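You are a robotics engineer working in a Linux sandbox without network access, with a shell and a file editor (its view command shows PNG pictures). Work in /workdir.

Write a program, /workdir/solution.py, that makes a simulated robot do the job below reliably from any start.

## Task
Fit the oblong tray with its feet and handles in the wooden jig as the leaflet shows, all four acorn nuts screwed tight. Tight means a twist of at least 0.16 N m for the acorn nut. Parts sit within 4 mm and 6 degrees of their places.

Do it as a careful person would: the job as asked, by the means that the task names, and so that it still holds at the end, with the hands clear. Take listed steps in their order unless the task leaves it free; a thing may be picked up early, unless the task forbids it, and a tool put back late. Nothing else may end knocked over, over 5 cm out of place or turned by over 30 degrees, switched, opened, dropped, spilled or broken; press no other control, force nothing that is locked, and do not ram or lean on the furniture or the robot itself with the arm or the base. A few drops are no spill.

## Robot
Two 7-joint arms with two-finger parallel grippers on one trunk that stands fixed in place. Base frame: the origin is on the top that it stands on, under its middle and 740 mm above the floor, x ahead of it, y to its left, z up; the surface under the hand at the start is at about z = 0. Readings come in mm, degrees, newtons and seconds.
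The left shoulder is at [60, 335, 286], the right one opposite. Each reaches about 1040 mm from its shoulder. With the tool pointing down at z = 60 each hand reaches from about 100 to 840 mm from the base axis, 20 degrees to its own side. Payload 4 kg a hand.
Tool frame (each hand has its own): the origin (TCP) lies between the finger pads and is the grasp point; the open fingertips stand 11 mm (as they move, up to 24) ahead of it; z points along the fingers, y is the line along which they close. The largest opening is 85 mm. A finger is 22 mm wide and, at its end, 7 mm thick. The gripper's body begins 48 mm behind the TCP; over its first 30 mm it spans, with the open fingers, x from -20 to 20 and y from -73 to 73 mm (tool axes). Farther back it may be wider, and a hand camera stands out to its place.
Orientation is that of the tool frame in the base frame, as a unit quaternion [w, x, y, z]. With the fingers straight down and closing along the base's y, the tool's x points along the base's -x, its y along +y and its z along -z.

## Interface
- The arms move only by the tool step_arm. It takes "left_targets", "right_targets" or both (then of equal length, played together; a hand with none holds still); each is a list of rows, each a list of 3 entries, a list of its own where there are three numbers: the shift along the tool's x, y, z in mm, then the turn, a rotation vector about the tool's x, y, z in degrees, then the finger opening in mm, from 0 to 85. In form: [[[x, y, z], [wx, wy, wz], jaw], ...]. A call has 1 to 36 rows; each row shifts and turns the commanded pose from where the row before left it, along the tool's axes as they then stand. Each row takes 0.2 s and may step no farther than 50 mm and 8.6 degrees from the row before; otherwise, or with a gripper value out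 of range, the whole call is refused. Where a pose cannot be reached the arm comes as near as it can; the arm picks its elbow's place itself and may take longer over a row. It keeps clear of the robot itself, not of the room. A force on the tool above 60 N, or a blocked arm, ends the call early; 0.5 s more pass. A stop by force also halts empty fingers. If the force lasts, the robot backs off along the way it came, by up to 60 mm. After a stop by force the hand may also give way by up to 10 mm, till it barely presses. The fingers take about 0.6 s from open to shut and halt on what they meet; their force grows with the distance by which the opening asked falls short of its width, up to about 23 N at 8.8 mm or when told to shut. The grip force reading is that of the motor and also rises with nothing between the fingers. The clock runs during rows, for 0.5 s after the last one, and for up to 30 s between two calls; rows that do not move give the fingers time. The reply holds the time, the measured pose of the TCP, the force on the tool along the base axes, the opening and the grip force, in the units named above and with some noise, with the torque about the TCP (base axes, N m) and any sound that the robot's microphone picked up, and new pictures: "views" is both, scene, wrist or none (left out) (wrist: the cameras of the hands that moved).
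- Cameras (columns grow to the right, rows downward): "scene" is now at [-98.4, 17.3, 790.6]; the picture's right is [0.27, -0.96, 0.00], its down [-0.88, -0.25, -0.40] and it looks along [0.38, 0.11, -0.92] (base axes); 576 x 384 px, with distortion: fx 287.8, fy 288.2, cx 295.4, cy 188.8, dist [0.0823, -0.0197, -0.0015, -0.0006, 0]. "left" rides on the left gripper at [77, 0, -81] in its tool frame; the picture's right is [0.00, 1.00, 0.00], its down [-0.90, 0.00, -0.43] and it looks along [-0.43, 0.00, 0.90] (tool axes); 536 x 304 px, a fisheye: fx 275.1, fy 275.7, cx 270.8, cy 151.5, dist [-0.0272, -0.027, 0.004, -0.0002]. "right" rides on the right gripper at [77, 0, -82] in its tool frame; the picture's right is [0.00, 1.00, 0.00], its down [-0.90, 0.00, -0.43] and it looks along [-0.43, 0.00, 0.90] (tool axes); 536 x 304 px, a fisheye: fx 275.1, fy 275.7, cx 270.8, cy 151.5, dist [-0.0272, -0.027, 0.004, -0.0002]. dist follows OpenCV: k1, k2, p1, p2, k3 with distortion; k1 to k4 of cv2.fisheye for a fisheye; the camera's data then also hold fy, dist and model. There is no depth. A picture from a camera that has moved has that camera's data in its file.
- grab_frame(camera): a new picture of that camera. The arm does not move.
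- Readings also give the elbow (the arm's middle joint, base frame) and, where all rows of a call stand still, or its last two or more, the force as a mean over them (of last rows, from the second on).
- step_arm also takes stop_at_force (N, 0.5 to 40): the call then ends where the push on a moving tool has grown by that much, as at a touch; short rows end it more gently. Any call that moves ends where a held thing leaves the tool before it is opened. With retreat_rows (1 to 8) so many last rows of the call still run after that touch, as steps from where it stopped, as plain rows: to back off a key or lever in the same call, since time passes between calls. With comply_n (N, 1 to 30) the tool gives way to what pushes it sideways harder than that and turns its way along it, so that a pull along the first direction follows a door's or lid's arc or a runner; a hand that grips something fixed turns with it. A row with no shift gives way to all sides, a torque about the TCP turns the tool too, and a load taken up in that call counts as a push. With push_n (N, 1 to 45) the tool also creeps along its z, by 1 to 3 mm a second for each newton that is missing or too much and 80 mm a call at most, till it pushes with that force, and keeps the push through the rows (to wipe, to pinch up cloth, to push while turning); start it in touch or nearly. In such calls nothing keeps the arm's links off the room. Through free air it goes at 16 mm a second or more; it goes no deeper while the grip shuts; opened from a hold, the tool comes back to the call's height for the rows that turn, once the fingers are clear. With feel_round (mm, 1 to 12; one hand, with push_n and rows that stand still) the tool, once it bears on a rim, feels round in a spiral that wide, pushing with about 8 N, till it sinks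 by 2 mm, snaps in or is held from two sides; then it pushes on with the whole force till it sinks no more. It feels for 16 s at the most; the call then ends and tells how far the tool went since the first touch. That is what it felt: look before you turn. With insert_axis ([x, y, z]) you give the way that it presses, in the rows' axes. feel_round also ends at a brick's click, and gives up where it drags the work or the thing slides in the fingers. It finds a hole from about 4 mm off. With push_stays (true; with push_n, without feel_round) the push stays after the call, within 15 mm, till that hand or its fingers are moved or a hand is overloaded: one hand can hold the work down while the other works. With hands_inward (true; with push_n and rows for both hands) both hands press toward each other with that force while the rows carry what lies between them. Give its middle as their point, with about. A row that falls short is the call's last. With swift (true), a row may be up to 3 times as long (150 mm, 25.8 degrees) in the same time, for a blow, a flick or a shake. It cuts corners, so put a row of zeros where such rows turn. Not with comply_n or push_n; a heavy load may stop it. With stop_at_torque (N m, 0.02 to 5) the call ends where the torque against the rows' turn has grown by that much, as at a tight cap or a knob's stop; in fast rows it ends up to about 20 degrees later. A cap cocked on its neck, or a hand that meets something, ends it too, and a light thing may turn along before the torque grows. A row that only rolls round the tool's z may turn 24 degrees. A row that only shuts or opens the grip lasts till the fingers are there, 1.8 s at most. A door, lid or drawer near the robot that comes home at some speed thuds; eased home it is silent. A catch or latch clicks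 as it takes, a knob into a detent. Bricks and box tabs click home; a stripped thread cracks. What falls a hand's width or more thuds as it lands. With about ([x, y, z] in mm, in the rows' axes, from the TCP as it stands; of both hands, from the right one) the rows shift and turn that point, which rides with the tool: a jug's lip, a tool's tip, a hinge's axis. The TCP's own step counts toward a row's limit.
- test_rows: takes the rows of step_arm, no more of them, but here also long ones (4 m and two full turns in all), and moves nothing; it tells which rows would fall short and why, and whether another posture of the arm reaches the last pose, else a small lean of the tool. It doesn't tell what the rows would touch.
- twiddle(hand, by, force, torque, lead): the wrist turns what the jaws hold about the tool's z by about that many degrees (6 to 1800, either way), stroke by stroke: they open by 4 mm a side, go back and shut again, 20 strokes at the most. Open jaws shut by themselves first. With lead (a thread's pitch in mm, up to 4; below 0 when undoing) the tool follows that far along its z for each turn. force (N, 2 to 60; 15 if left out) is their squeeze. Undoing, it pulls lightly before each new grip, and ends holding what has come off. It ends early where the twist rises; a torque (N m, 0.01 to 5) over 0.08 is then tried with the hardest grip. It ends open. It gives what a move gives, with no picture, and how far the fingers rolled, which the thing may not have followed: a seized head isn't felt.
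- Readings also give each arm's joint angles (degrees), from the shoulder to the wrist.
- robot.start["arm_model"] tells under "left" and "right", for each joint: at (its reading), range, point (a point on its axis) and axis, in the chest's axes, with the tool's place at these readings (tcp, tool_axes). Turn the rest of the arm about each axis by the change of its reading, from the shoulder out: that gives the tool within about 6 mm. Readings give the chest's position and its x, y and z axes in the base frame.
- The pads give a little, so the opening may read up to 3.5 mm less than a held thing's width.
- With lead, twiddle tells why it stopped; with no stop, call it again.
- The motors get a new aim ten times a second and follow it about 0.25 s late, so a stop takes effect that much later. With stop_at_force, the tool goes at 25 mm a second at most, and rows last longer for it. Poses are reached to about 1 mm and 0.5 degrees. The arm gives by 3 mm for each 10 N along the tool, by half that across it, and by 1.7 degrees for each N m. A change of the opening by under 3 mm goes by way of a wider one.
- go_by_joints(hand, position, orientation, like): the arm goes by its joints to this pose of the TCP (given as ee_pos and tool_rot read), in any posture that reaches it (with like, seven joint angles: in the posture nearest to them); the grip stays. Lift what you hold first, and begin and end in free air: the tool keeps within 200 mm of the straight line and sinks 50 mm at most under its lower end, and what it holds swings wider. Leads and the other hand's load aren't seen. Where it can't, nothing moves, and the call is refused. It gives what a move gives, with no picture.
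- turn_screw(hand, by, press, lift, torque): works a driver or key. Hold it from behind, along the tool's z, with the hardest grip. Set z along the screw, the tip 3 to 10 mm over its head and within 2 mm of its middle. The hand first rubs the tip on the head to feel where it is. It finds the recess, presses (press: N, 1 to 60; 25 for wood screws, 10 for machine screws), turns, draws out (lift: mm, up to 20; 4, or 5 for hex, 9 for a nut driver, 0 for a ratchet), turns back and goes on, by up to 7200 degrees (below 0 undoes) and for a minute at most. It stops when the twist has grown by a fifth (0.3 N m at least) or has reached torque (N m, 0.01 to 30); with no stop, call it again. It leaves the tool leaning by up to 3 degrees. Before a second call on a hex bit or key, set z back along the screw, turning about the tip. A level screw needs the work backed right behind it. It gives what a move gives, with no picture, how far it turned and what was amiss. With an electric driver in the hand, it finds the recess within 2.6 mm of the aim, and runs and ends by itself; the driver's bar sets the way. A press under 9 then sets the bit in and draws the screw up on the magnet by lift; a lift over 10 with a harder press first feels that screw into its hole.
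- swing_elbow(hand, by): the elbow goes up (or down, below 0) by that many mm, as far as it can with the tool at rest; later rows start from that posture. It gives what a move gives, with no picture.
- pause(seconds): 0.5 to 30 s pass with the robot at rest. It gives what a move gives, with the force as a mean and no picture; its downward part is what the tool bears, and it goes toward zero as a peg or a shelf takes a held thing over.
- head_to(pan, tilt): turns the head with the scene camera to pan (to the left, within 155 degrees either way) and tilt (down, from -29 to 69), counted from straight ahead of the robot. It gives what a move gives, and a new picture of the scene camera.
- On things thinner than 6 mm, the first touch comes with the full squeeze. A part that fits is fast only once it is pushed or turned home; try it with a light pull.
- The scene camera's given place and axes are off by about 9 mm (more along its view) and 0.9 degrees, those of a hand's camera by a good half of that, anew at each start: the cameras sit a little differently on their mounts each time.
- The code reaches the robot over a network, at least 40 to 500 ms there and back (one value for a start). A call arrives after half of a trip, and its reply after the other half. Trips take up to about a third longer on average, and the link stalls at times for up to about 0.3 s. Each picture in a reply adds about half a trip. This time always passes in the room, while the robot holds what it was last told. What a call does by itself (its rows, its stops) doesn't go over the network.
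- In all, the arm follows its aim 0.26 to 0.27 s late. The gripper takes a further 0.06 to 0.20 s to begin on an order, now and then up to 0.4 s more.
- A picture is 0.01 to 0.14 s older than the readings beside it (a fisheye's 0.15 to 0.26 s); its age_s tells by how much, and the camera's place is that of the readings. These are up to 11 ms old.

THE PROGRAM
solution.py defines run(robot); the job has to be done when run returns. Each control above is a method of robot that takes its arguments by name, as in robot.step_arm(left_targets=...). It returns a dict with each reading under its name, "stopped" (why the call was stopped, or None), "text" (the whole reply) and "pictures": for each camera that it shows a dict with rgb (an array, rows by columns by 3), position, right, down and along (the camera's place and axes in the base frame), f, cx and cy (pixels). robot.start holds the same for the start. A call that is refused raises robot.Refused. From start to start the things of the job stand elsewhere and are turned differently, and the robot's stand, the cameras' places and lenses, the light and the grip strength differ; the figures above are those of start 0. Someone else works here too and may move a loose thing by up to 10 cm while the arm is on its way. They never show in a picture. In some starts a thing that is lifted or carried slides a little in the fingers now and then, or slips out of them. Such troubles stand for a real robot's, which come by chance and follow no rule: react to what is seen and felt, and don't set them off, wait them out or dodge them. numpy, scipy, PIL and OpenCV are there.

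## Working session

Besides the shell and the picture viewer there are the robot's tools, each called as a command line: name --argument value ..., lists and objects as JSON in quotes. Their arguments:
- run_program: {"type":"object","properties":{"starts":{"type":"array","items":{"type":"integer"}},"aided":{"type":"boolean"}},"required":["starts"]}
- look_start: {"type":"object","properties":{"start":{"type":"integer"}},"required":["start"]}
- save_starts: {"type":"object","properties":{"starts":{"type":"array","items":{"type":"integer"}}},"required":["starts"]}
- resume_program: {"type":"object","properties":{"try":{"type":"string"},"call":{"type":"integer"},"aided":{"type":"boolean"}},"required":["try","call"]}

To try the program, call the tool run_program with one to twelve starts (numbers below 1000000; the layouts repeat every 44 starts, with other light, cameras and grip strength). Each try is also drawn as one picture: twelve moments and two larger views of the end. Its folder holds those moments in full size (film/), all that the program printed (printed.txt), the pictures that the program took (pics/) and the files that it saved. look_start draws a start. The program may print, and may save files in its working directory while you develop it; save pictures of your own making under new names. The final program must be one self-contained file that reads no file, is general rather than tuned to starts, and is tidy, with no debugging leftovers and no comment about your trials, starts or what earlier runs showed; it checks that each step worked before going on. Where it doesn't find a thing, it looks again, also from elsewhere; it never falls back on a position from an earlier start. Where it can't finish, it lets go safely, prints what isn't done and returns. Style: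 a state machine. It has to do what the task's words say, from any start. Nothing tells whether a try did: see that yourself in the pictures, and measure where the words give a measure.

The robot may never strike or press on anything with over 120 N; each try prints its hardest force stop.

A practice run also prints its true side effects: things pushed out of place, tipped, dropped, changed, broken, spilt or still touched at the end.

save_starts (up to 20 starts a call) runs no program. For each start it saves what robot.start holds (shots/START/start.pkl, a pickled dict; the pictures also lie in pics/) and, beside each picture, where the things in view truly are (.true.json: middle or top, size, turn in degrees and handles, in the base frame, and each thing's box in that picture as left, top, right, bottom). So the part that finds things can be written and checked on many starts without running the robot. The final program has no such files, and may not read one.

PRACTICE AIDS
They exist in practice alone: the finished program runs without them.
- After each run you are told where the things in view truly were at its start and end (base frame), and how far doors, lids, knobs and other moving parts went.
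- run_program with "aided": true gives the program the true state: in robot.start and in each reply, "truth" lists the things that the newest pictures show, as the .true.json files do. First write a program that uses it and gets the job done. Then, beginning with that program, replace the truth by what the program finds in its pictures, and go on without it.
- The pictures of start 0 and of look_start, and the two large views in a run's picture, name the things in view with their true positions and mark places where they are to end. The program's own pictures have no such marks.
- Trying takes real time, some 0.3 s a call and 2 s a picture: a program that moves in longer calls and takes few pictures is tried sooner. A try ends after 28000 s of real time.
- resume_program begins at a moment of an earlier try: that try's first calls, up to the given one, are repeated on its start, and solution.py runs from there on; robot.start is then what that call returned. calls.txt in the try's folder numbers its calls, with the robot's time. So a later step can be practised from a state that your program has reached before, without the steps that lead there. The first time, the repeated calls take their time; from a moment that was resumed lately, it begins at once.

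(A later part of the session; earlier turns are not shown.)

```bash
cd /workdir; awk '/^\[[0-9]+s/{t=$1} /plan |HARNESS|^[a-z]|examine /{print t,$0}' runs/032_start29/log.txt | cut -c1-170; ls runs/032_start29/state_028*
```

```text
[146s       plan foot (420.9 32.0 0.0 y27.9 t0.0) q0.96 -> foot 1: right cost 0.0 skew 0.0 goal (497.5 -33.1 11.0 y0.0 t0.0)
[182s       plan foot (328.7 114.3 0.0 y38.2 t0.0) q0.92 -> foot 2: right cost 0.0 skew 0.0 goal (497.5 70.9 11.0 y0.0 t0.0)
[196s the foot has slipped out of the fingers
[202s       examine L[27, 28] at [443.  90.  24.] -> NONE
[202s       examine L[27, 28, 29] at [443.  90.  24.] -> NONE
[217s       examine L[30, 31] at [326. 111.  24.] -> foot (325.7 110.9 0.0 y44.6 t0.0) q0.89 err[-0.3 -1.1 -0.5 y0.6 T0 z0]
[230s       plan foot (325.7 110.9 0.0 y44.6 t0.0) q1.00 -> foot 2: right cost 0.0 skew 0.0 goal (497.5 70.9 11.0 y0.0 t0.0)
[266s       plan foot (329.6 -56.7 0.0 y71.9 t0.0) q1.03 -> foot 3: right cost 0.4 skew 0.2 goal (701.5 -32.9 11.0 y-90.0 t0.0)
[286s the foot has slipped out of the fingers
[292s       examine L[40, 41] at [705. -33.  42.] -> NONE
[292s       examine L[40, 41, 42] at [705. -33.  42.] -> NONE
[316s       examine L[43, 44] at [ 744. -109.   24.] -> foot (743.5 -109.0 0.0 y37.4 t0.0) q0.84 err[-0.5 -1.0 -0.5 y2.4 T0 z0]
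[344s       plan foot (743.5 -109.0 0.0 y37.4 t0.0) q1.00 -> foot 3: NONE
[344s       plan foot (125.2 69.8 0.0 y3.4 t0.0) q0.76 -> foot 3: right cost 0.5 skew 0.2 goal (701.5 -32.9 11.0 y-90.0 t0.0)
[421s       plan foot (743.5 -109.0 0.0 y37.4 t0.0) q1.00 -> foot 4: NONE
[421s       plan foot (743.5 -109.0 0.0 y37.4 t0.0) q1.00 -> None: NONE
[421s no hand can pick up a foot
[421s       examine L[53, 54] at [ 743. -109.   24.] -> foot (743.4 -109.1 0.0 y37.8 t0.0) q0.87 err[-0.6 -1.1 -0.5 y2.8 T0 z0]
[446s       plan foot (743.4 -109.1 0.0 y37.8 t0.0) q1.00 -> foot 4: NONE
[446s       plan foot (743.4 -109.1 0.0 y37.8 t0.0) q1.00 -> None: NONE
[446s no hand can pick up a foot
[446s       examine L[56, 57] at [ 743. -109.   24.] -> foot (743.5 -109.0 0.0 y35.9 t0.0) q0.88 err[-0.5 -1.0 -0.5 y0.9 T0 z0]
[462s       plan foot (743.5 -109.0 0.0 y35.9 t0.0) q1.00 -> foot 4: NONE
[462s       plan foot (743.5 -109.0 0.0 y35.9 t0.0) q1.00 -> None: NONE
[462s no hand can pick up a foot
[462s       examine L[59, 60] at [ 744. -109.   24.] -> foot (743.2 -109.5 0.0 y37.3 t0.0) q0.84 err[-0.8 -1.5 -0.5 y2.3 T0 z0]
[496s       plan foot (743.2 -109.5 0.0 y37.3 t0.0) q1.00 -> foot 4: NONE
[496s       plan foot (743.2 -109.5 0.0 y37.3 t0.0) q1.00 -> None: NONE
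[496s no hand can pick up a foot
[496s       examine L[62, 63] at [ 743. -109.   24.] -> foot (743.3 -109.4 0.0 y34.8 t0.0) q0.86 err[-0.7 -1.4 -0.5 y-0.2 T0 z0]
[523s       plan foot (743.3 -109.4 0.0 y34.8 t0.0) q1.00 -> foot 4: NONE
[523s       plan foot (743.3 -109.4 0.0 y34.8 t0.0) q1.00 -> None: NONE
[523s no hand can pick up a foot
[523s       examine L[65, 66] at [ 743. -109.   24.] -> foot (743.2 -109.4 0.0 y37.1 t0.0) q0.86 err[-0.8 -1.4 -0.5 y2.1 T0 z0]
[554s       plan foot (743.2 -109.4 0.0 y37.1 t0.0) q1.00 -> foot 4: NONE
[554s       plan foot (743.2 -109.4 0.0 y37.1 t0.0) q1.00 -> None: NONE
[554s no hand can pick up a foot
[554s       examine L[68, 69] at [ 743. -109.   24.] -> foot (743.5 -109.1 0.0 y34.3 t0.0) q0.79 err[-0.5 -1.1 -0.5 y-0.7 T0 z0]
[580s not done: foot 4, tray, handle 1, handle 2, nut 1, nut 2, nut 3, nut 4
runs/032_start29/state_0280_release.pkl
runs/032_start29/state_0288_choose.pkl
runs/032_start29/state_0288_recover.pkl
runs/032_start29/state_0288_study.pkl
runs/032_start29/state_0288_take_stock.pkl
```

View /workdir/runs/032_start29/film.png

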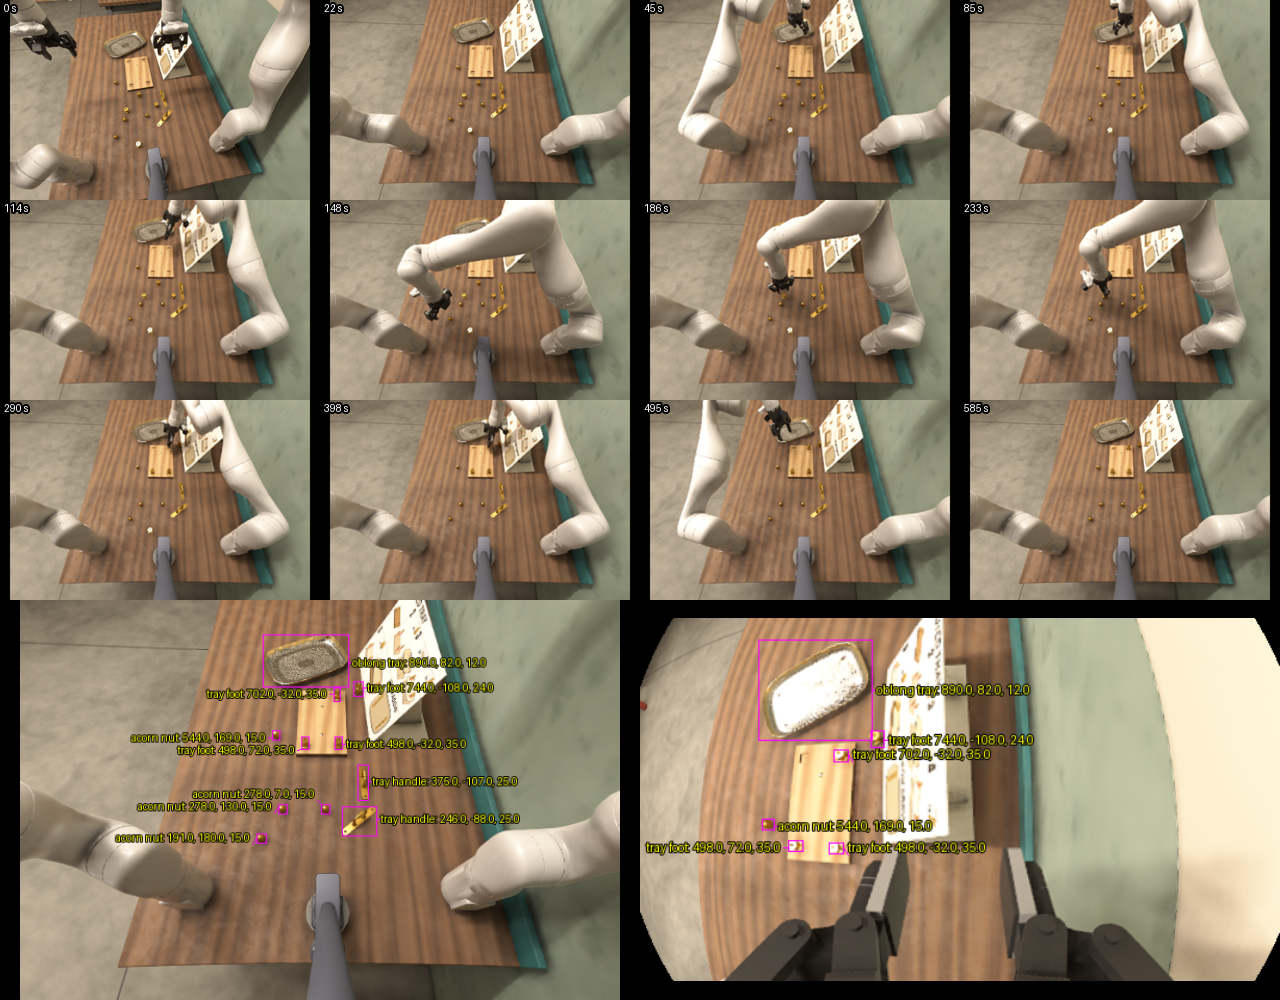

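```bash
cd /workdir && ls && wc -l src/*.py && cat tmp/d1.py && cat src/g_bench.py
```

```text
bak
build.py
dev
pics
runs
shots
solution.py
src
start0
tmp
    89 src/a_head.py
    72 src/b_shapes.py
   114 src/c_body.py
   170 src/d_view.py
   169 src/e_fit.py
    94 src/f_find.py
   141 src/g_bench.py
   201 src/h_plan.py
   159 src/i_arm.py
   157 src/j_grasp.py
   286 src/k_spot.py
   128 src/l_motion.py
   568 src/m_job.py
  2348 total
exec(open('dev/load.py').read())
import glob
class FakeRobot:
    class Refused(Exception): pass
def restore(f):
    k=state(f); r=FakeRobot(); r.start={**k['reading'],'pictures':{}}; r.test_rows=lambda **a:{}
    job=Job(r); job.bench,job.rig.cameras,job.stage=k['bench'],k['cameras'],k['stage']; job.motion=Motion(job.rig,job.bench); job.motion.looks=k['looks']
    for a,v in zip(job.rig.arms,k['arms']): vars(a).update(v)
    if k['task']: job.task=Task(**{**k['task'],'arm':k['task']['arm'] and job.rig.arms[SIDES.index(k['task']['arm'])]})
    job.motion.rest=lambda arm:None
    return job


# ---------------------------------------------------------------- what stands where

def block(low, high, frame=np.eye(4)):
    """A box, as the pose of its middle and its half sizes."""
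    low, high = vec(*low), vec(*high)
    return frame @ shift(*(low + high) / 2), (high - low) / 2


def rim_block(first, last):
    run = last - first
    half = np.linalg.norm(run) / 2
    frame = upright(*(first + last) / 2, np.degrees(np.arctan2(run[1], run[0]))) @ turn(x=30)
    return block((-half, -1.5, -13), (half, 1.5, 13), frame)


# What the arms keep clear of, with a margin round the leaflet and before the wall.
BLOCKS = {
    'foot': [block((-11.5, -11.5, 0), (11.5, 11.5, 31.5)), block((-3, -3, 31), (3, 3, 47.5))],
    'nut': [block((-11, -11, 0), (11, 11, 29))],
    'handle': [block((-10, -62, 0), (10, 62, 3.5)), block((-5, -24, 0), (5, 24, 51))],
    'tray': [block((-120, -75, 0), (120, 75, 3))] + [rim_block(*ends) for ends in ring(oval(143, 93.5, 12, 20))],
    'jig': [block((-JIG_HALF[0], -JIG_HALF[1], 0), (*JIG_HALF, JIG_TOP))],
    'leaflet': [block((-228, -14, -150), (228, 40, 165), SHEET), block((-228, 0, 0), (228, 110, 200))],
    'wall': [block((-2000, 5, 0), (2000, 500, 2000))],
    'table': [block((-2000, -2000, -100), (2000, 2000, -2))],
}


@dataclass(eq=False)
class Thing:
    kind: str
    pose: np.ndarray
    quality: float = 0.0    # how well it has been seen
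    sure: bool = False      # whether it is more than a hint
    tries: int = 0          # how often a hand has gone for it
    set_aside: bool = False

    @property
    def centre(self):
        return carry(self.pose, middle(self.kind))

    @property
    def fallen(self):
        return self.kind != 'tray' and tilt_of(self.pose) > 25

    @property
    def astray(self):
        """Whether it does anything but stand on the table."""
        return tilt_of(self.pose) > 1 or abs(self.pose[2, 3]) > 1


@dataclass(eq=False)
class Slot:
    """A part's place in the assembly."""
    kind: str
    pose: np.ndarray
    name: str
    filled: bool = False
    tight: bool = False
    tries: int = 0

    @property
    def entry(self):
        """The pose in which its part is let go of."""
        return self.pose @ shift(z=THREAD * (self.kind == 'nut'))

    @property
    def done(self):
        return self.filled and (self.tight or self.kind != 'nut')

    def holds(self, part):
        """Whether a part has come to rest right here; a nut may still stand on the tip of its stud."""
        if part.kind == self.kind == 'nut':
            return apart(part.pose, self.pose) < 6 and part.pose[2, 3] > self.pose[2, 3] - 2 and not part.fallen
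        turns = wrapped(yaw_of(part.pose) - yaw_of(self.pose), SYMMETRY[self.kind])
        return (part.kind == self.kind and gap(part.pose, self.pose)[0] < 2.8
                and max(abs(turns), tilt_of(part.pose)) < (7 if self.kind == 'foot' else 2.5))


SEAT_HEIGHT = {'foot': POCKET_FLOOR, 'tray': 43.0, 'handle': 46.0, 'nut': 49.7}
SYMMETRY = {'foot': 90, 'tray': 180, 'handle': 180, 'nut': 30}
TRAY_FLOOR = 3.0
THREAD = 6.3    # the depth that a nut is screwed down by, at 1 mm a turn


def slots_of(jig):
    """The assembly's places, in the leaflet's order."""
    spots = {'foot': STUDS, 'tray': [(0, 0)], 'handle': [(STUD_X, 0), (-STUD_X, 0)], 'nut': STUDS}
    return [Slot(kind, jig @ shift(x, y, SEAT_HEIGHT[kind]), f'{kind} {number}' if kind != 'tray' else kind)
            for kind in spots for number, (x, y) in enumerate(spots[kind], 1)]


def tray_radius(tray, points, margin=0.0):
    """Under 1 for points above or below the tray, 1 at that margin round its rim."""
    return np.sum((carry(inverse(tray), points)[..., :2] / (150 + margin, 100 + margin)) ** 4, -1) ** 0.25


@dataclass
class Bench:
    top: np.ndarray     # for each cell of the floor plan, how far it lies inside the table's edge
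    jig: np.ndarray
    leaflet: np.ndarray
    wall: np.ndarray
    loose: list = field(default_factory=list)
    slots: list = field(default_factory=list)
    doubt: float = 0.0  # how far the leaflet may be from where it seems
    untouched: bool = True

    def next_slot(self):
        return next((slot for slot in self.slots if not slot.done), None)

    def missing(self):
        """The kinds of which a part is neither in its slot nor sure to lie anywhere."""
        wanted = Counter(slot.kind for slot in self.slots if not slot.filled)
        return set(wanted - Counter(part.kind for part in self.loose if part.sure))

    def small_parts(self):
        return [part for part in self.loose if part.kind != 'tray']

    def parts(self, kind=None):
        """The parts whose places are known, loose or fitted."""
        return [part for part in self.loose + [slot for slot in self.slots if slot.filled] if kind in (None, part.kind)]

    def blocks(self, without=()):
        things = [('table', np.eye(4)), ('wall', self.wall), ('leaflet', self.leaflet), ('jig', self.jig)]
        things += [(part.kind, part.pose) for part in self.parts() if part not in without]
        poses, halves = zip(*[(pose @ frame, half + self.doubt * (kind == 'leaflet'))
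                              for kind, pose in things for frame, half in BLOCKS[kind]])
        return np.array(poses), np.array(halves)

    def over_jig(self, points):
        return np.all(np.abs(carry(inverse(self.jig), points)[..., :2]) < JIG_HALF, -1)

    def level(self, points):
        """The height of what a small part would rest on at these points."""
        heights = np.where(self.over_jig(points), JIG_TOP, 0.0)
        for tray in self.parts('tray'):
            heights = np.where(tray_radius(tray.pose, points) < 0.95, tray.pose[2, 3] + TRAY_FLOOR, heights)
        return heights
```

```bash
cd /workdir && cat src/h_plan.py src/j_grasp.py
```

```text
# ---------------------------------------------------------------- planning the arms' ways

CAMERA = shift(77, 0, -81.5) @ turn(y=-25.5)    # in the tool frame; it looks along its z
MAST_BEARING = 107.0                            # from a shoulder, inward
CLUTTER = 68.0      # whatever lies about unseen is lower than this


def stance_of(side, tool):
    """A tool pose in terms that blend well: the wrist's bearing and distance, the tool's height, spin and lean."""
    reach = wrist_of(tool) - SHOULDER[side]
    bearing = np.degrees(np.arctan2(reach[1], reach[0]))
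    *_, z, w = Rotation.from_matrix((tool @ DOWN)[:3, :3]).as_quat()
    yaw = 2 * np.degrees(np.arctan2(z, w))
    lean = twist_between(np.eye(4), turn(z=-yaw) @ tool @ DOWN)[3:5]
    roll = 180 - posture(side, tool)[0][6]
    return vec(bearing, np.hypot(*reach[:2]), tool[2, 3], roll + wrapped(OUTWARD[side] * (yaw - bearing) - roll), *lean)


def tools_at(side, stances):
    """The tool poses for stances, with the wrist kept within the arm's span."""
    bearing, distance, height, spin = stances.T[:4]
    axes = (Rotation.from_euler('z', bearing + OUTWARD[side] * spin, degrees=True)
            * Rotation.from_rotvec(np.c_[stances[:, 4:], 0 * spin], degrees=True)).as_matrix() @ DOWN[:3, :3]
    rise = height - HAND * axes[:, 2, 2] - SHOULDER[side][2]
    distance = np.clip(distance, *(np.sqrt(np.maximum(span ** 2 - rise ** 2, 0)) for span in SPAN))
    reach = np.c_[distance * np.cos(np.radians(bearing)), distance * np.sin(np.radians(bearing)), rise]
    tools = np.tile(np.eye(4), (len(stances), 1, 1))
    tools[:, :3, :3], tools[:, :3, 3] = axes, SHOULDER[side] + reach + HAND * axes[:, :, 2]
    return tools


def travelled(tools):
    """How far along a way each of its poses lies, in rows at full speed."""
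    steps = np.linalg.norm(np.diff(tools[:, :3, 3], axis=0), axis=1)
    turns = Rotation.from_matrix(tools[1:, :3, :3] @ np.swapaxes(tools[:-1, :3, :3], 1, 2)).magnitude()
    return np.r_[0, np.cumsum(np.maximum(steps / 42, np.degrees(turns) / 7.6))]


def sweep(side, stances, pace):
    """Tool poses from the first stance by way of the others, `pace` rows apart."""
    way = [stances[0]]
    for start, end in zip(stances, stances[1:]):
        shares = np.linspace(0, 1, 25)
        run = travelled(tools_at(side, start + (end - start) * shares[:, None]))
        shares = np.interp(np.linspace(0, run[-1], int(np.ceil(run[-1] / pace - 0.01)) + 1), run, shares)
        way += list(start + (end - start) * shares[1:, None])
    return tools_at(side, np.array(way))


def swing(tools, tool):
    """The cost of the turn from one tool pose to each of the others."""
    return 0.15 * Rotation.from_matrix(tools[:, :3, :3] @ tool[:3, :3].T).magnitude()


def strain(side, tools):
    """How near the poses bring the arm to its limits: 0 when at ease, infinite when beyond them."""
    joints = posture(side, tools)[0]
    spare = np.minimum(joints - JOINT_LOW, JOINT_HIGH - joints)[..., [0, 1, 4, 5, 6]].min(-1)
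    span = np.linalg.norm(wrist_of(tools) - SHOULDER[side], axis=-1)
    spare = np.minimum(spare, np.minimum(span - SPAN[0], SPAN[1] - span) + 0.01)
    return np.where(spare < 0, np.inf, ramp(spare, 30, 0) ** 2)


@lru_cache(maxsize=None)
def part_balls(kind):
    return np.vstack([carry_balls(frame, balls_in(np.array([-half, half])))
                      for frame, half in ([block((-140, -92, 0), (140, 92, 24))] if kind == 'tray' else BLOCKS[kind])])


@dataclass
class Load:
    """A part in the fingers."""
    kind: str
    pose: np.ndarray    # in the tool frame
    width: float


def tool_balls(jaw, load=None):
    """Balls on the tool: the hand and what it holds."""
    balls = hand_balls(round(jaw))
    return np.vstack([balls, carry_balls(load.pose, part_balls(load.kind))]) if load else balls


def lowest(tool, balls):
    return np.min(carry_balls(tool, balls) @ (0, 0, 1, -1))


def clearance(balls, others):
    return np.min(cdist(balls[:, :3], others[:, :3]) - balls[:, 3:] - others[:, 3])


class Space:
    """The room that one arm has to move in."""

    def __init__(self, side, blocks, robot_balls):
        self.side, self.robot_balls = side, robot_balls
        self.frames, self.halves = blocks

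    def to_blocks(self, balls, chosen=slice(None), skim=False):
        """From each ball to each block; with `skim`, a fingertip that stays above a block counts as well clear."""
        frames, halves = self.frames[chosen], self.halves[chosen]
        axes, radii = frames[:, :3, :3], balls[..., 3:]
        origins = (frames[:, None, :3, 3] @ axes)[:, 0]
        local = (balls[..., :3] @ np.hstack(axes)).reshape(balls.shape[:-1] + (-1, 3)) - origins
        beyond = np.maximum(np.abs(local) - halves, 0)
        distances = np.sqrt(np.einsum('...k,...k', beyond, beyond)) - radii
        return distances + 9 * ((beyond[..., 2] > radii + 0.5) & (radii < 5)) if skim else distances

    def room(self, tools, balls, skim=False):
        """For each tool pose, the least distance from the arm, with these balls on its tool, to anything else."""
        hand = carry_balls(tools, balls)
        links = link_balls(self.side, posture(self.side, tools)[1], wrist_of(tools))
        near = self.to_blocks(np.c_[tools[:, :3, 3], np.full(len(tools), 280)]).min(0) < 0
        large = self.halves.max(1) > 150
        outer = np.concatenate([hand, links[:, 9:]], 1)
        between = cdist(outer[..., :3].reshape(-1, 3), self.robot_balls[:, :3]) - self.robot_balls[:, 3]
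        return np.min([self.to_blocks(hand, near | large, skim).min((1, 2)),
                       self.to_blocks(links[:, 3:], large).min((1, 2)),
                       np.min(between.min(1).reshape(outer.shape[:2]) - outer[..., 3], 1)], 0)

    def cost(self, stops, balls):
        """How awkward each candidate is, infinite if it can't be done; stops[n, k] is its k-th pose."""
        costs = strain(self.side, stops).max(1)
        able = np.isfinite(costs)
        if able.any():
            room = self.room(stops[able].reshape(-1, 4, 4), balls, skim=True).reshape(-1, stops.shape[1]).min(1)
            costs[able] += np.where(room < 0.5, np.inf, 3 * ramp(room, 9, 0) ** 2)
        return costs

    def blindness(self, tools, target):
        """For each tool pose, 1 if something stands between its camera and the target, else 0."""
        sight = balls_along((tools @ CAMERA)[..., :3, 3], target, 6, 12)[..., :-1, :]
        near = self.to_blocks(np.r_[target, 250]) < 0
        return 1.0 * (self.to_blocks(sight, near).min((-2, -1)) < 0)

    def passable(self, stances, balls, needed):
        tools = sweep(self.side, stances, 0.3)
        joints = posture(self.side, tools)[0]
        low, high = np.minimum(JOINT_LOW - 3, joints[0] - 1), np.maximum(JOINT_HIGH + 3, joints[0] + 1)
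        return (np.all((joints > low) & (joints < high)) and np.all(np.abs(np.diff(joints, axis=0)) < 25)
                and self.room(tools, balls).min() > needed)

    def detours(self, first, last, level):
        """Stances to pass between two others: none, nearer in or further out, or tucked in past the camera's mast."""
        yield []
        for distance in (420, 560, 330):
            yield [vec(stance[0], distance, *stance[2:4], *stance[4:] * level) for stance in (first, last)]
        inward = -OUTWARD[self.side]
        behind = [inward * stance[0] > MAST_BEARING for stance in (first, last)]
        for spin in (90, 270) if behind[0] != behind[1] and not level else ():
            yield [vec(inward * (MAST_BEARING + (33 if end else -40)), 220, 200, spin, 0, 0) for end in behind]

    def way_out(self, tool, balls, height):
        """The stance to which the tool can rise, straight up or along its fingers, to clear that height; or None."""
        stance, rise = stance_of(self.side, tool), max(0, height - lowest(tool, balls))
        needed = min(0.5, self.room(tool[None], balls)[0] - 1.5)
        ends = stance + (0, 0, rise, 0, 0, 0), stance_of(self.side, tool @ shift(z=rise / min(tool[2, 2], -0.5)))
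        return next((end for end in ends if self.passable([stance, end], balls, needed)), None)

    def routes(self, start, end, balls, level):
        """Free routes between two tool poses, as stances: up, across and down; `level` keeps the tool's lean."""
        least = min(1, self.room(start[None], balls)[0] - 1.5)
        for lift in (0, 45, 110) if level else (0, 45, 110, 200, 300):
            first, last = (self.way_out(tool, balls, CLUTTER + lift) for tool in (start, end))
            if first is None or last is None:
                return
            tops = self.room(tools_at(self.side, np.array([first, last])), balls)
            for detour in self.detours(first, last, level):
                if self.passable([first, *detour, last], balls, np.clip(tops.min() - 1, least, 8)):
                    yield [stance_of(self.side, start), first, *detour, last, stance_of(self.side, end)]

    def bears(self, tools, elbows, load=None):
        """Whether the arm, with its elbow there, keeps off the room, and well off a tray that it carries."""
        links = link_balls(self.side, elbows, wrist_of(tools))
        room = self.to_blocks(links[:, 3:], self.halves.max(1) > 150).min((1, 2))
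        if room.min() < min(4, room[0] - 1.5):
            return False
        if load is not None and load.kind == 'tray':
            rims = carry_balls(tools @ load.pose, np.c_[oval(143, 94, 12, 24), np.full(24, 14)])
            room = vec(*[clearance(rim, own[:13]) for rim, own in zip(rims, links)])
            return room.min() > min(35, room[0] - 3, room[-1] - 3)
        return True

    def ways(self, joints, start, end, jaw, load=None):
        """Free ways from a posture to a tool pose: the rows' poses, and the joints at the end."""
        tray = load is not None and load.kind == 'tray'
        for route in itertools.islice(self.routes(start, end, tool_balls(jaw, load), tray), 8):
            way = np.array([start, *sweep(self.side, route, 0.5 if tray else 1)[1:-1], end])
            elbows, final = trace(self.side, joints, way)
            if self.bears(way, elbows, load):
                yield list(way[1:]), final


def viewpoints(target, distances, yaws, elevations=(64.5, 52, 77, 40)):
    """Tool poses whose camera looks at the target, and how far each is from the first choices."""
    choices = list(itertools.product(enumerate(distances), enumerate(elevations), yaws))
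    tools = [shift(*target) @ turn(z=yaw) @ turn(y=elevation - 90) @ DOWN @ shift(z=-distance) @ inverse(CAMERA)
             for (_, distance), (_, elevation), yaw in choices]
    return np.array(tools), np.array([0.8 * far + 0.5 * steep for (far, _), (steep, _), _ in choices])


# ---------------------------------------------------------------- ways to hold the parts

TIP = 24.2      # how far the nearly closed fingertips stand ahead of the TCP
PAD = 11.0      # half a pad's width
HOVER = 60.0    # how far back the hand stops to look before it grips
FIRST_TURN = 48.0       # given to a nut before the fingers first let go of it
STROKE_OPENING = 31


def pinch(frame, pitch, across, back):
    """The tool pose that closes along the frame's y on the frame's origin, `back` from the fingertips."""
    return frame @ turn(y=pitch) @ DOWN @ shift(-across, 0, back - TIP)


def pinch_down_to(frame, pitch, depth, across=0.0):
    """A pinch whose lowest corner lies `depth` under the frame's origin."""
    sin, cos = np.sin(np.radians(pitch)), np.cos(np.radians(pitch))
    across -= 5 * sin
    return pinch(frame, pitch, across, (depth - PAD * abs(sin) - across * sin) / cos)


@dataclass
class Holds:
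    """The ways to hold a part: tool poses in its frame, and how poor each is."""
    tools: np.ndarray
    costs: np.ndarray
    width: float        # what the opening reads with the part held
    opening: float      # before the grip
    release: float      # after it


@lru_cache(maxsize=None)
def holds_of(kind, fallen=False):
    pitches = (0, 10, -10, 20, -20, 30, -30, 40, -40, 50, -50)
    if fallen:
        height, across, back, sizes = {'foot': (22, 3.5, 6.5, (22.5, 42, 40)), 'nut': (17, 3.5, 6.5, (23.5, 42, 40)),
                                       'handle': (31, 7, 4, (47, 66, 64))}[kind]
        ways = [(pinch(upright(0, 0, height, yaw), sign * pitch, sign * across * (pitch < 60), back),
                 abs(pitch - 45) / 15)
                for yaw in range(0, 360, 180 if kind == 'handle' else 15)
                for pitch in (35, 45, 55, 72, 90) for sign in (1, -1)]
    elif kind == 'tray':
        sizes = (3.5, 14, 14)
        ways = [(pinch_down_to(turn(z=side) @ shift(x, -87.7, 6.3) @ turn(x=33) @ upright(0, 0, 11, yaw), pitch, 11),
                 (pitch / 25) ** 2 + (x / 16) ** 2)
                for side in (0, 180) for yaw in (0, 180) for x in (0, 12, -12, 24, -24) for pitch in pitches]
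    elif kind == 'handle':
        sizes = (12, 36, 26)
        ways = [(pinch(upright(0, 0, 44.5, yaw), pitch, 0, TIP - 2), (pitch / 35) ** 2)
                for yaw in (90, 270) for pitch in pitches + (60, -60)]
    else:
        height, depth, sizes = {'foot': (22, 13, (22.5, 38, 36)), 'nut': (13, 10, (23.5, 38, 32))}[kind]
        ways = [(pinch_down_to(upright(0, 0, height, yaw), pitch, depth, across), (pitch / 25) ** 2 + (across / 6) ** 2)
                for yaw in range(0, 360, 15) for pitch in pitches
                for across in ((0, 5, -5) if abs(pitch) < 15 else (0,))]
    return Holds(*map(np.array, zip(*ways)), *sizes)


def stops_round(tools, back, up):
    """For each tool pose: itself, drawn back along the fingers, and lifted."""
    return np.stack([tools, tools @ shift(z=-back / 2), tools @ shift(z=-back), shift(z=up) @ tools], 1)


def turned_about(pivot, angle):
    """A turn about the upright through a pose, clockwise as seen from above."""
    return shift(*place(pivot)) @ turn(z=-angle) @ shift(*-place(pivot))


def equivalents(kind, pose):
    return np.array([pose @ turn(z=yaw) for yaw in range(0, 360, SYMMETRY[kind])])


def as_it_lies(kind, pose):
    """A part's pose, turned as it is, on the table with its middle over the origin."""
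    return shift(*-carry(pose, middle(kind))[:2], -underside(kind, pose)) @ pose


@dataclass
class Transfer:
    """A way for one arm to take a part to a goal."""
    cost: float
    skew: float         # the share of the cost that is due to a poor hold
    side: str
    grasp: np.ndarray   # the tool's pose in the part's frame
    goal: np.ndarray


def place_costs(space, places, release, twist_about=None):
    stops = stops_round(places, 40, 25)
    if twist_about is not None:
        twisted = [turned_about(twist_about, share * FIRST_TURN) @ stops[:, :1] for share in (0.5, 1)]
        stops = np.concatenate([stops, *twisted], 1)
    return space.cost(stops, hand_balls(release))


def transfers(space, part, goals, tool, twist, tried):
    """The best ways for the space's arm, with its tool at `tool`, to take the part to a goal and maybe twist it there.

    It shuns the tool poses that have been tried before.
    """
    holds = holds_of(part.kind, part.fallen)
    picks = part.pose @ holds.tools
    costs = holds.costs + swing(picks, tool) + space.cost(stops_round(picks, HOVER, 15), hand_balls(holds.opening))
    costs += space.blindness(stops_round(picks, HOVER, 15)[:, :3], part.centre).sum(1)
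    if part.fallen:
        costs += np.where(picks[:, 2, 2] > -0.5, np.inf, 4 * np.abs(picks[:, 2, 1]))
    for before in tried:
        costs += 3 * ((np.linalg.norm(picks[:, :3, 3] - place(before), axis=1) < 20) & (swing(picks, before) < 0.06))
    order, found = np.argsort(costs)[:np.count_nonzero(np.isfinite(costs))], []
    for batch in (order[first:first + 24] for first in range(0, len(order), 24)):
        places = (goals[:, None] @ holds.tools[batch]).reshape(-1, 4, 4)
        extra = place_costs(space, places, holds.release, goals[0] if twist else None)
        turns = posture(space.side, places)[0] - np.tile(posture(space.side, picks[batch])[0], (len(goals), 1))
        extra += np.abs(turns).max(1) / (100 if part.kind == 'tray' else 700)
        totals = costs[batch] + extra.reshape(len(goals), -1)
        found += [Transfer(total.min(), holds.costs[index], space.side, holds.tools[index], goals[total.argmin()])
                  for index, total in zip(batch, totals.T) if np.isfinite(total.min())]
        if len(found) >= 30:
            break
    return sorted(found, key=lambda transfer: transfer.cost)


@dataclass
class Stroke:
    """A way to turn a nut beside its handle: the tool rolls to and fro about a pose that closes across the handle."""
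    tool: np.ndarray
    first: int
    last: int
    cost: float = 0.0

    def at(self, roll):
        return self.tool @ turn(z=roll)

    def roll_of(self, tool):
        return yaw_of(inverse(self.tool) @ tool)

    def rows(self, start, end):
        """The poses from one roll to another; the first, which hardly moves, gives the fingers time."""
        return [self.at(roll) for roll in np.linspace(start, end, int(np.ceil(abs(end - start) / 23.9)) + 1)]


def strokes(space, nut, tool):
    """The strokes that the space's arm, with its tool at `tool`, has room for."""
    found = []
    outward = stance_of(space.side, nut @ DOWN)[0]
    rolls = ((-47, 47), (-47, 0), (0, 47), (-23, 23))
    for lean, across, (first, last) in itertools.product((0, 3, 6), (90, 270), rolls):
        leaning = turn(z=outward) @ turn(y=-lean) @ turn(z=yaw_of(nut) - outward + across)
        stroke = Stroke(shift(*carry(nut, (0, 0, 13))) @ leaning @ DOWN @ shift(z=-16), first, last)
        along = np.array([stroke.at(roll) for roll in np.linspace(first, last, 9)])
        stops = np.concatenate([along, along[[0, -1]] @ shift(z=-40)])
        stroke.cost = (space.cost(stops[None], hand_balls(STROKE_OPENING))[0] + swing(along[:1], tool)[0]
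                       + lean + 94 / (last - first))
        found.append(stroke)
    return [stroke for stroke in found if np.isfinite(stroke.cost)]
```

```bash
cd /workdir && cat src/l_motion.py
```

```text
# ---------------------------------------------------------------- getting about the bench

class Motion:
    """Moves the arms about the bench without touching anything; an idle arm waits at its resting place."""

    def __init__(self, rig, bench):
        self.rig, self.bench = rig, bench
        self.looks = []     # the target and the line of sight of each visit
        self.tried = []     # the tool poses at which a hand has gone for a part

    def space(self, arm, without=(), as_it_is=False):
        other = self.rig.other(arm)
        if as_it_is or other.load:
            balls = [carry_balls(other.tool, tool_balls(other.width, other.load)), other.links()]
        else:
            balls = [carry_balls(other.home, hand_balls(OPEN)),
                     link_balls(other.side, posture(other.side, other.home)[1], wrist_of(other.home))]
        return Space(arm.side, self.bench.blocks(without), np.vstack([TRUNK, np.vstack(balls) + (0, 0, 0, 20)]))

    def travel(self, arm, end, jaw=None):
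        jaw = arm.jaw if jaw is None else jaw
        for may_swing in (not arm.load, True):
            if may_swing:
                arm.raise_elbow()
            ways = self.space(arm, as_it_is=True).ways(arm.joints, arm.aim, end, max(jaw, arm.width), arm.load)
            way = next((way for way, _ in itertools.islice(ways, 4) if arm.manages(way)), None)
            if way:
                stop = arm.play(way, [jaw] * len(way))
                if stop:
                    raise Mishap(f'the {arm.side} arm was stopped on its way: {stop}')
                return
        raise NoWay(f'the {arm.side} arm finds no way to {place(end).round()}')

    def allows(self, arm, poses):
        """Whether the arm can follow the poses without its elbow touching anything."""
        poses = np.array([arm.aim, *poses])
        return self.space(arm).bears(poses, trace(arm.side, arm.joints, poses)[0]) and arm.manages(list(poses[1:]))

    def rest(self, arm):
        if not arm.resting and not arm.load:
            try:
                self.travel(arm, arm.home)
            except NoWay:
                arm.unwind()

    def go(self, arm, end, jaw=None):
        self.rest(self.rig.other(arm))
        self.travel(arm, end, jaw)

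    def visit(self, target, distances=(230, 290, 360), arms=None, yaws=range(0, 360, 30)):
        """A view of the target from a free hand's camera.

        If it can, it looks from another side than before, and toward the wall, so that no lamp glares on the metal.
        """
        options = []
        for arm in arms or [arm for arm in self.rig.arms if not arm.load]:
            tools, costs = viewpoints(target, distances, yaws)
            eyes, balls = (tools @ CAMERA)[:, :3, 3], tool_balls(max(arm.jaw, arm.width))
            costs += self.space(arm).cost(tools[:, None], balls + (0, 0, 0, 8))
            costs += swing(tools, arm.aim) + 0.4 * arm.resting
            costs += 2 * ramp(unit(target - eyes) @ self.bench.wall[:3, 1], 0.3, -0.2)
            for before, sight in self.looks[-24:]:
                if np.linalg.norm(before - target) < 40:
                    costs += 2 * ramp(unit(target - eyes) @ sight, 0.75, 1)
            options += [(cost, arm, tool, eye) for cost, tool, eye in zip(costs, tools, eyes)
                        if np.isfinite(cost) and not behind_leaflet(self.bench.leaflet, eye, target)
                        and lowest(tool, balls) > CLUTTER]
        for _, arm, tool, eye in sorted(options, key=lambda option: option[0])[:12]:
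            try:
                self.go(arm, tool)
            except NoWay:
                continue
            self.looks.append((target, unit(target - eye)))
            return self.rig.look(arm.side)
        raise NoWay(f'no hand can look at {target.round()}')

    def rehearse(self, arm, part, transfer):
        """Whether the arm can get through a whole transfer."""
        self.rest(self.rig.other(arm))
        holds = holds_of(part.kind, part.fallen)
        pick, put = part.pose @ transfer.grasp, transfer.goal @ transfer.grasp
        load = Load(part.kind, inverse(transfer.grasp), holds.width)
        hover, lifted, over = pick @ shift(z=-HOVER), shift(z=12) @ pick, shift(z=25) @ put
        there, joints = next(self.space(arm).ways(arm.joints, arm.aim, hover, holds.opening), (None, None))
        if not there:
            return False
        joints = trace(arm.side, joints, np.array([pick, lifted]))[1]
        onward, _ = next(self.space(arm, [part]).ways(joints, lifted, over, holds.width, load), (None, None))
        return bool(onward) and arm.manages([*there, pick, *onward, put])

    def plan(self, part, goals, twist=False, most_skew=np.inf):
        """A transfer of the part to one of the goals that has been rehearsed, or None."""
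        options = []
        for arm in self.rig.arms if len(goals) else ():
            ways = transfers(self.space(arm, [part]), part, goals, arm.aim, twist, self.tried)
            ways = [transfer for transfer in ways if transfer.skew <= most_skew]
            if ways:
                options.append((ways[0].cost + 0.4 * arm.resting, arm, ways))
        for _, arm, ways in sorted(options, key=lambda option: option[0]):
            failed = []
            arm.raise_elbow()
            for transfer in ways:
                if len(failed) < 10 and all(gap(transfer.grasp, grasp)[1] > 17 for grasp in failed):
                    if self.rehearse(arm, part, transfer):
                        return transfer
                    failed.append(transfer.grasp)
        return None

    def free_places(self, kind, near, without=()):
        """Poses on clear table, within easy reach of both arms if there are any such, for setting a part down."""
        points = FLOOR_PLAN[::4, ::4].reshape(-1, 2)
        reach = np.array([np.linalg.norm(points - shoulder[:2], axis=1) for shoulder in SHOULDER.values()])
        scores = np.abs(reach - 500).max(0) + 0.2 * np.linalg.norm(points - near[:2], axis=1)
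        ahead = (plan_value(self.bench.top, points) > 90) & (points[:, 0] > 180)
        poses = np.array([upright(*point, 0, yaw) for point in points[ahead][np.argsort(scores[ahead])][:400]
                          for yaw in range(0, 360, 45)])
        x, y, radius = {'tray': (55, 0, 130), 'handle': (0, 30, 70)}.get(kind, (0, 0, 65))
        balls = carry_balls(poses, np.array([(x, y, 15, radius), (-x, -y, 15, radius)]))
        space = self.space(self.rig.arms[0], without)
        clear = ((space.to_blocks(balls, space.frames[:, 2, 3] > 0).min(-1) > 0)
                 & (plan_value(self.bench.top, balls) > radius) & (tray_radius(self.bench.jig, balls[..., :3], 95) > 1))
        chosen = []
        for pose in poses[clear.all(1)]:
            if len(chosen) < 32 and not any(0 < apart(pose, other) < 70 for other in chosen):
                chosen.append(pose)
        return np.array(chosen).reshape(-1, 4, 4)
```

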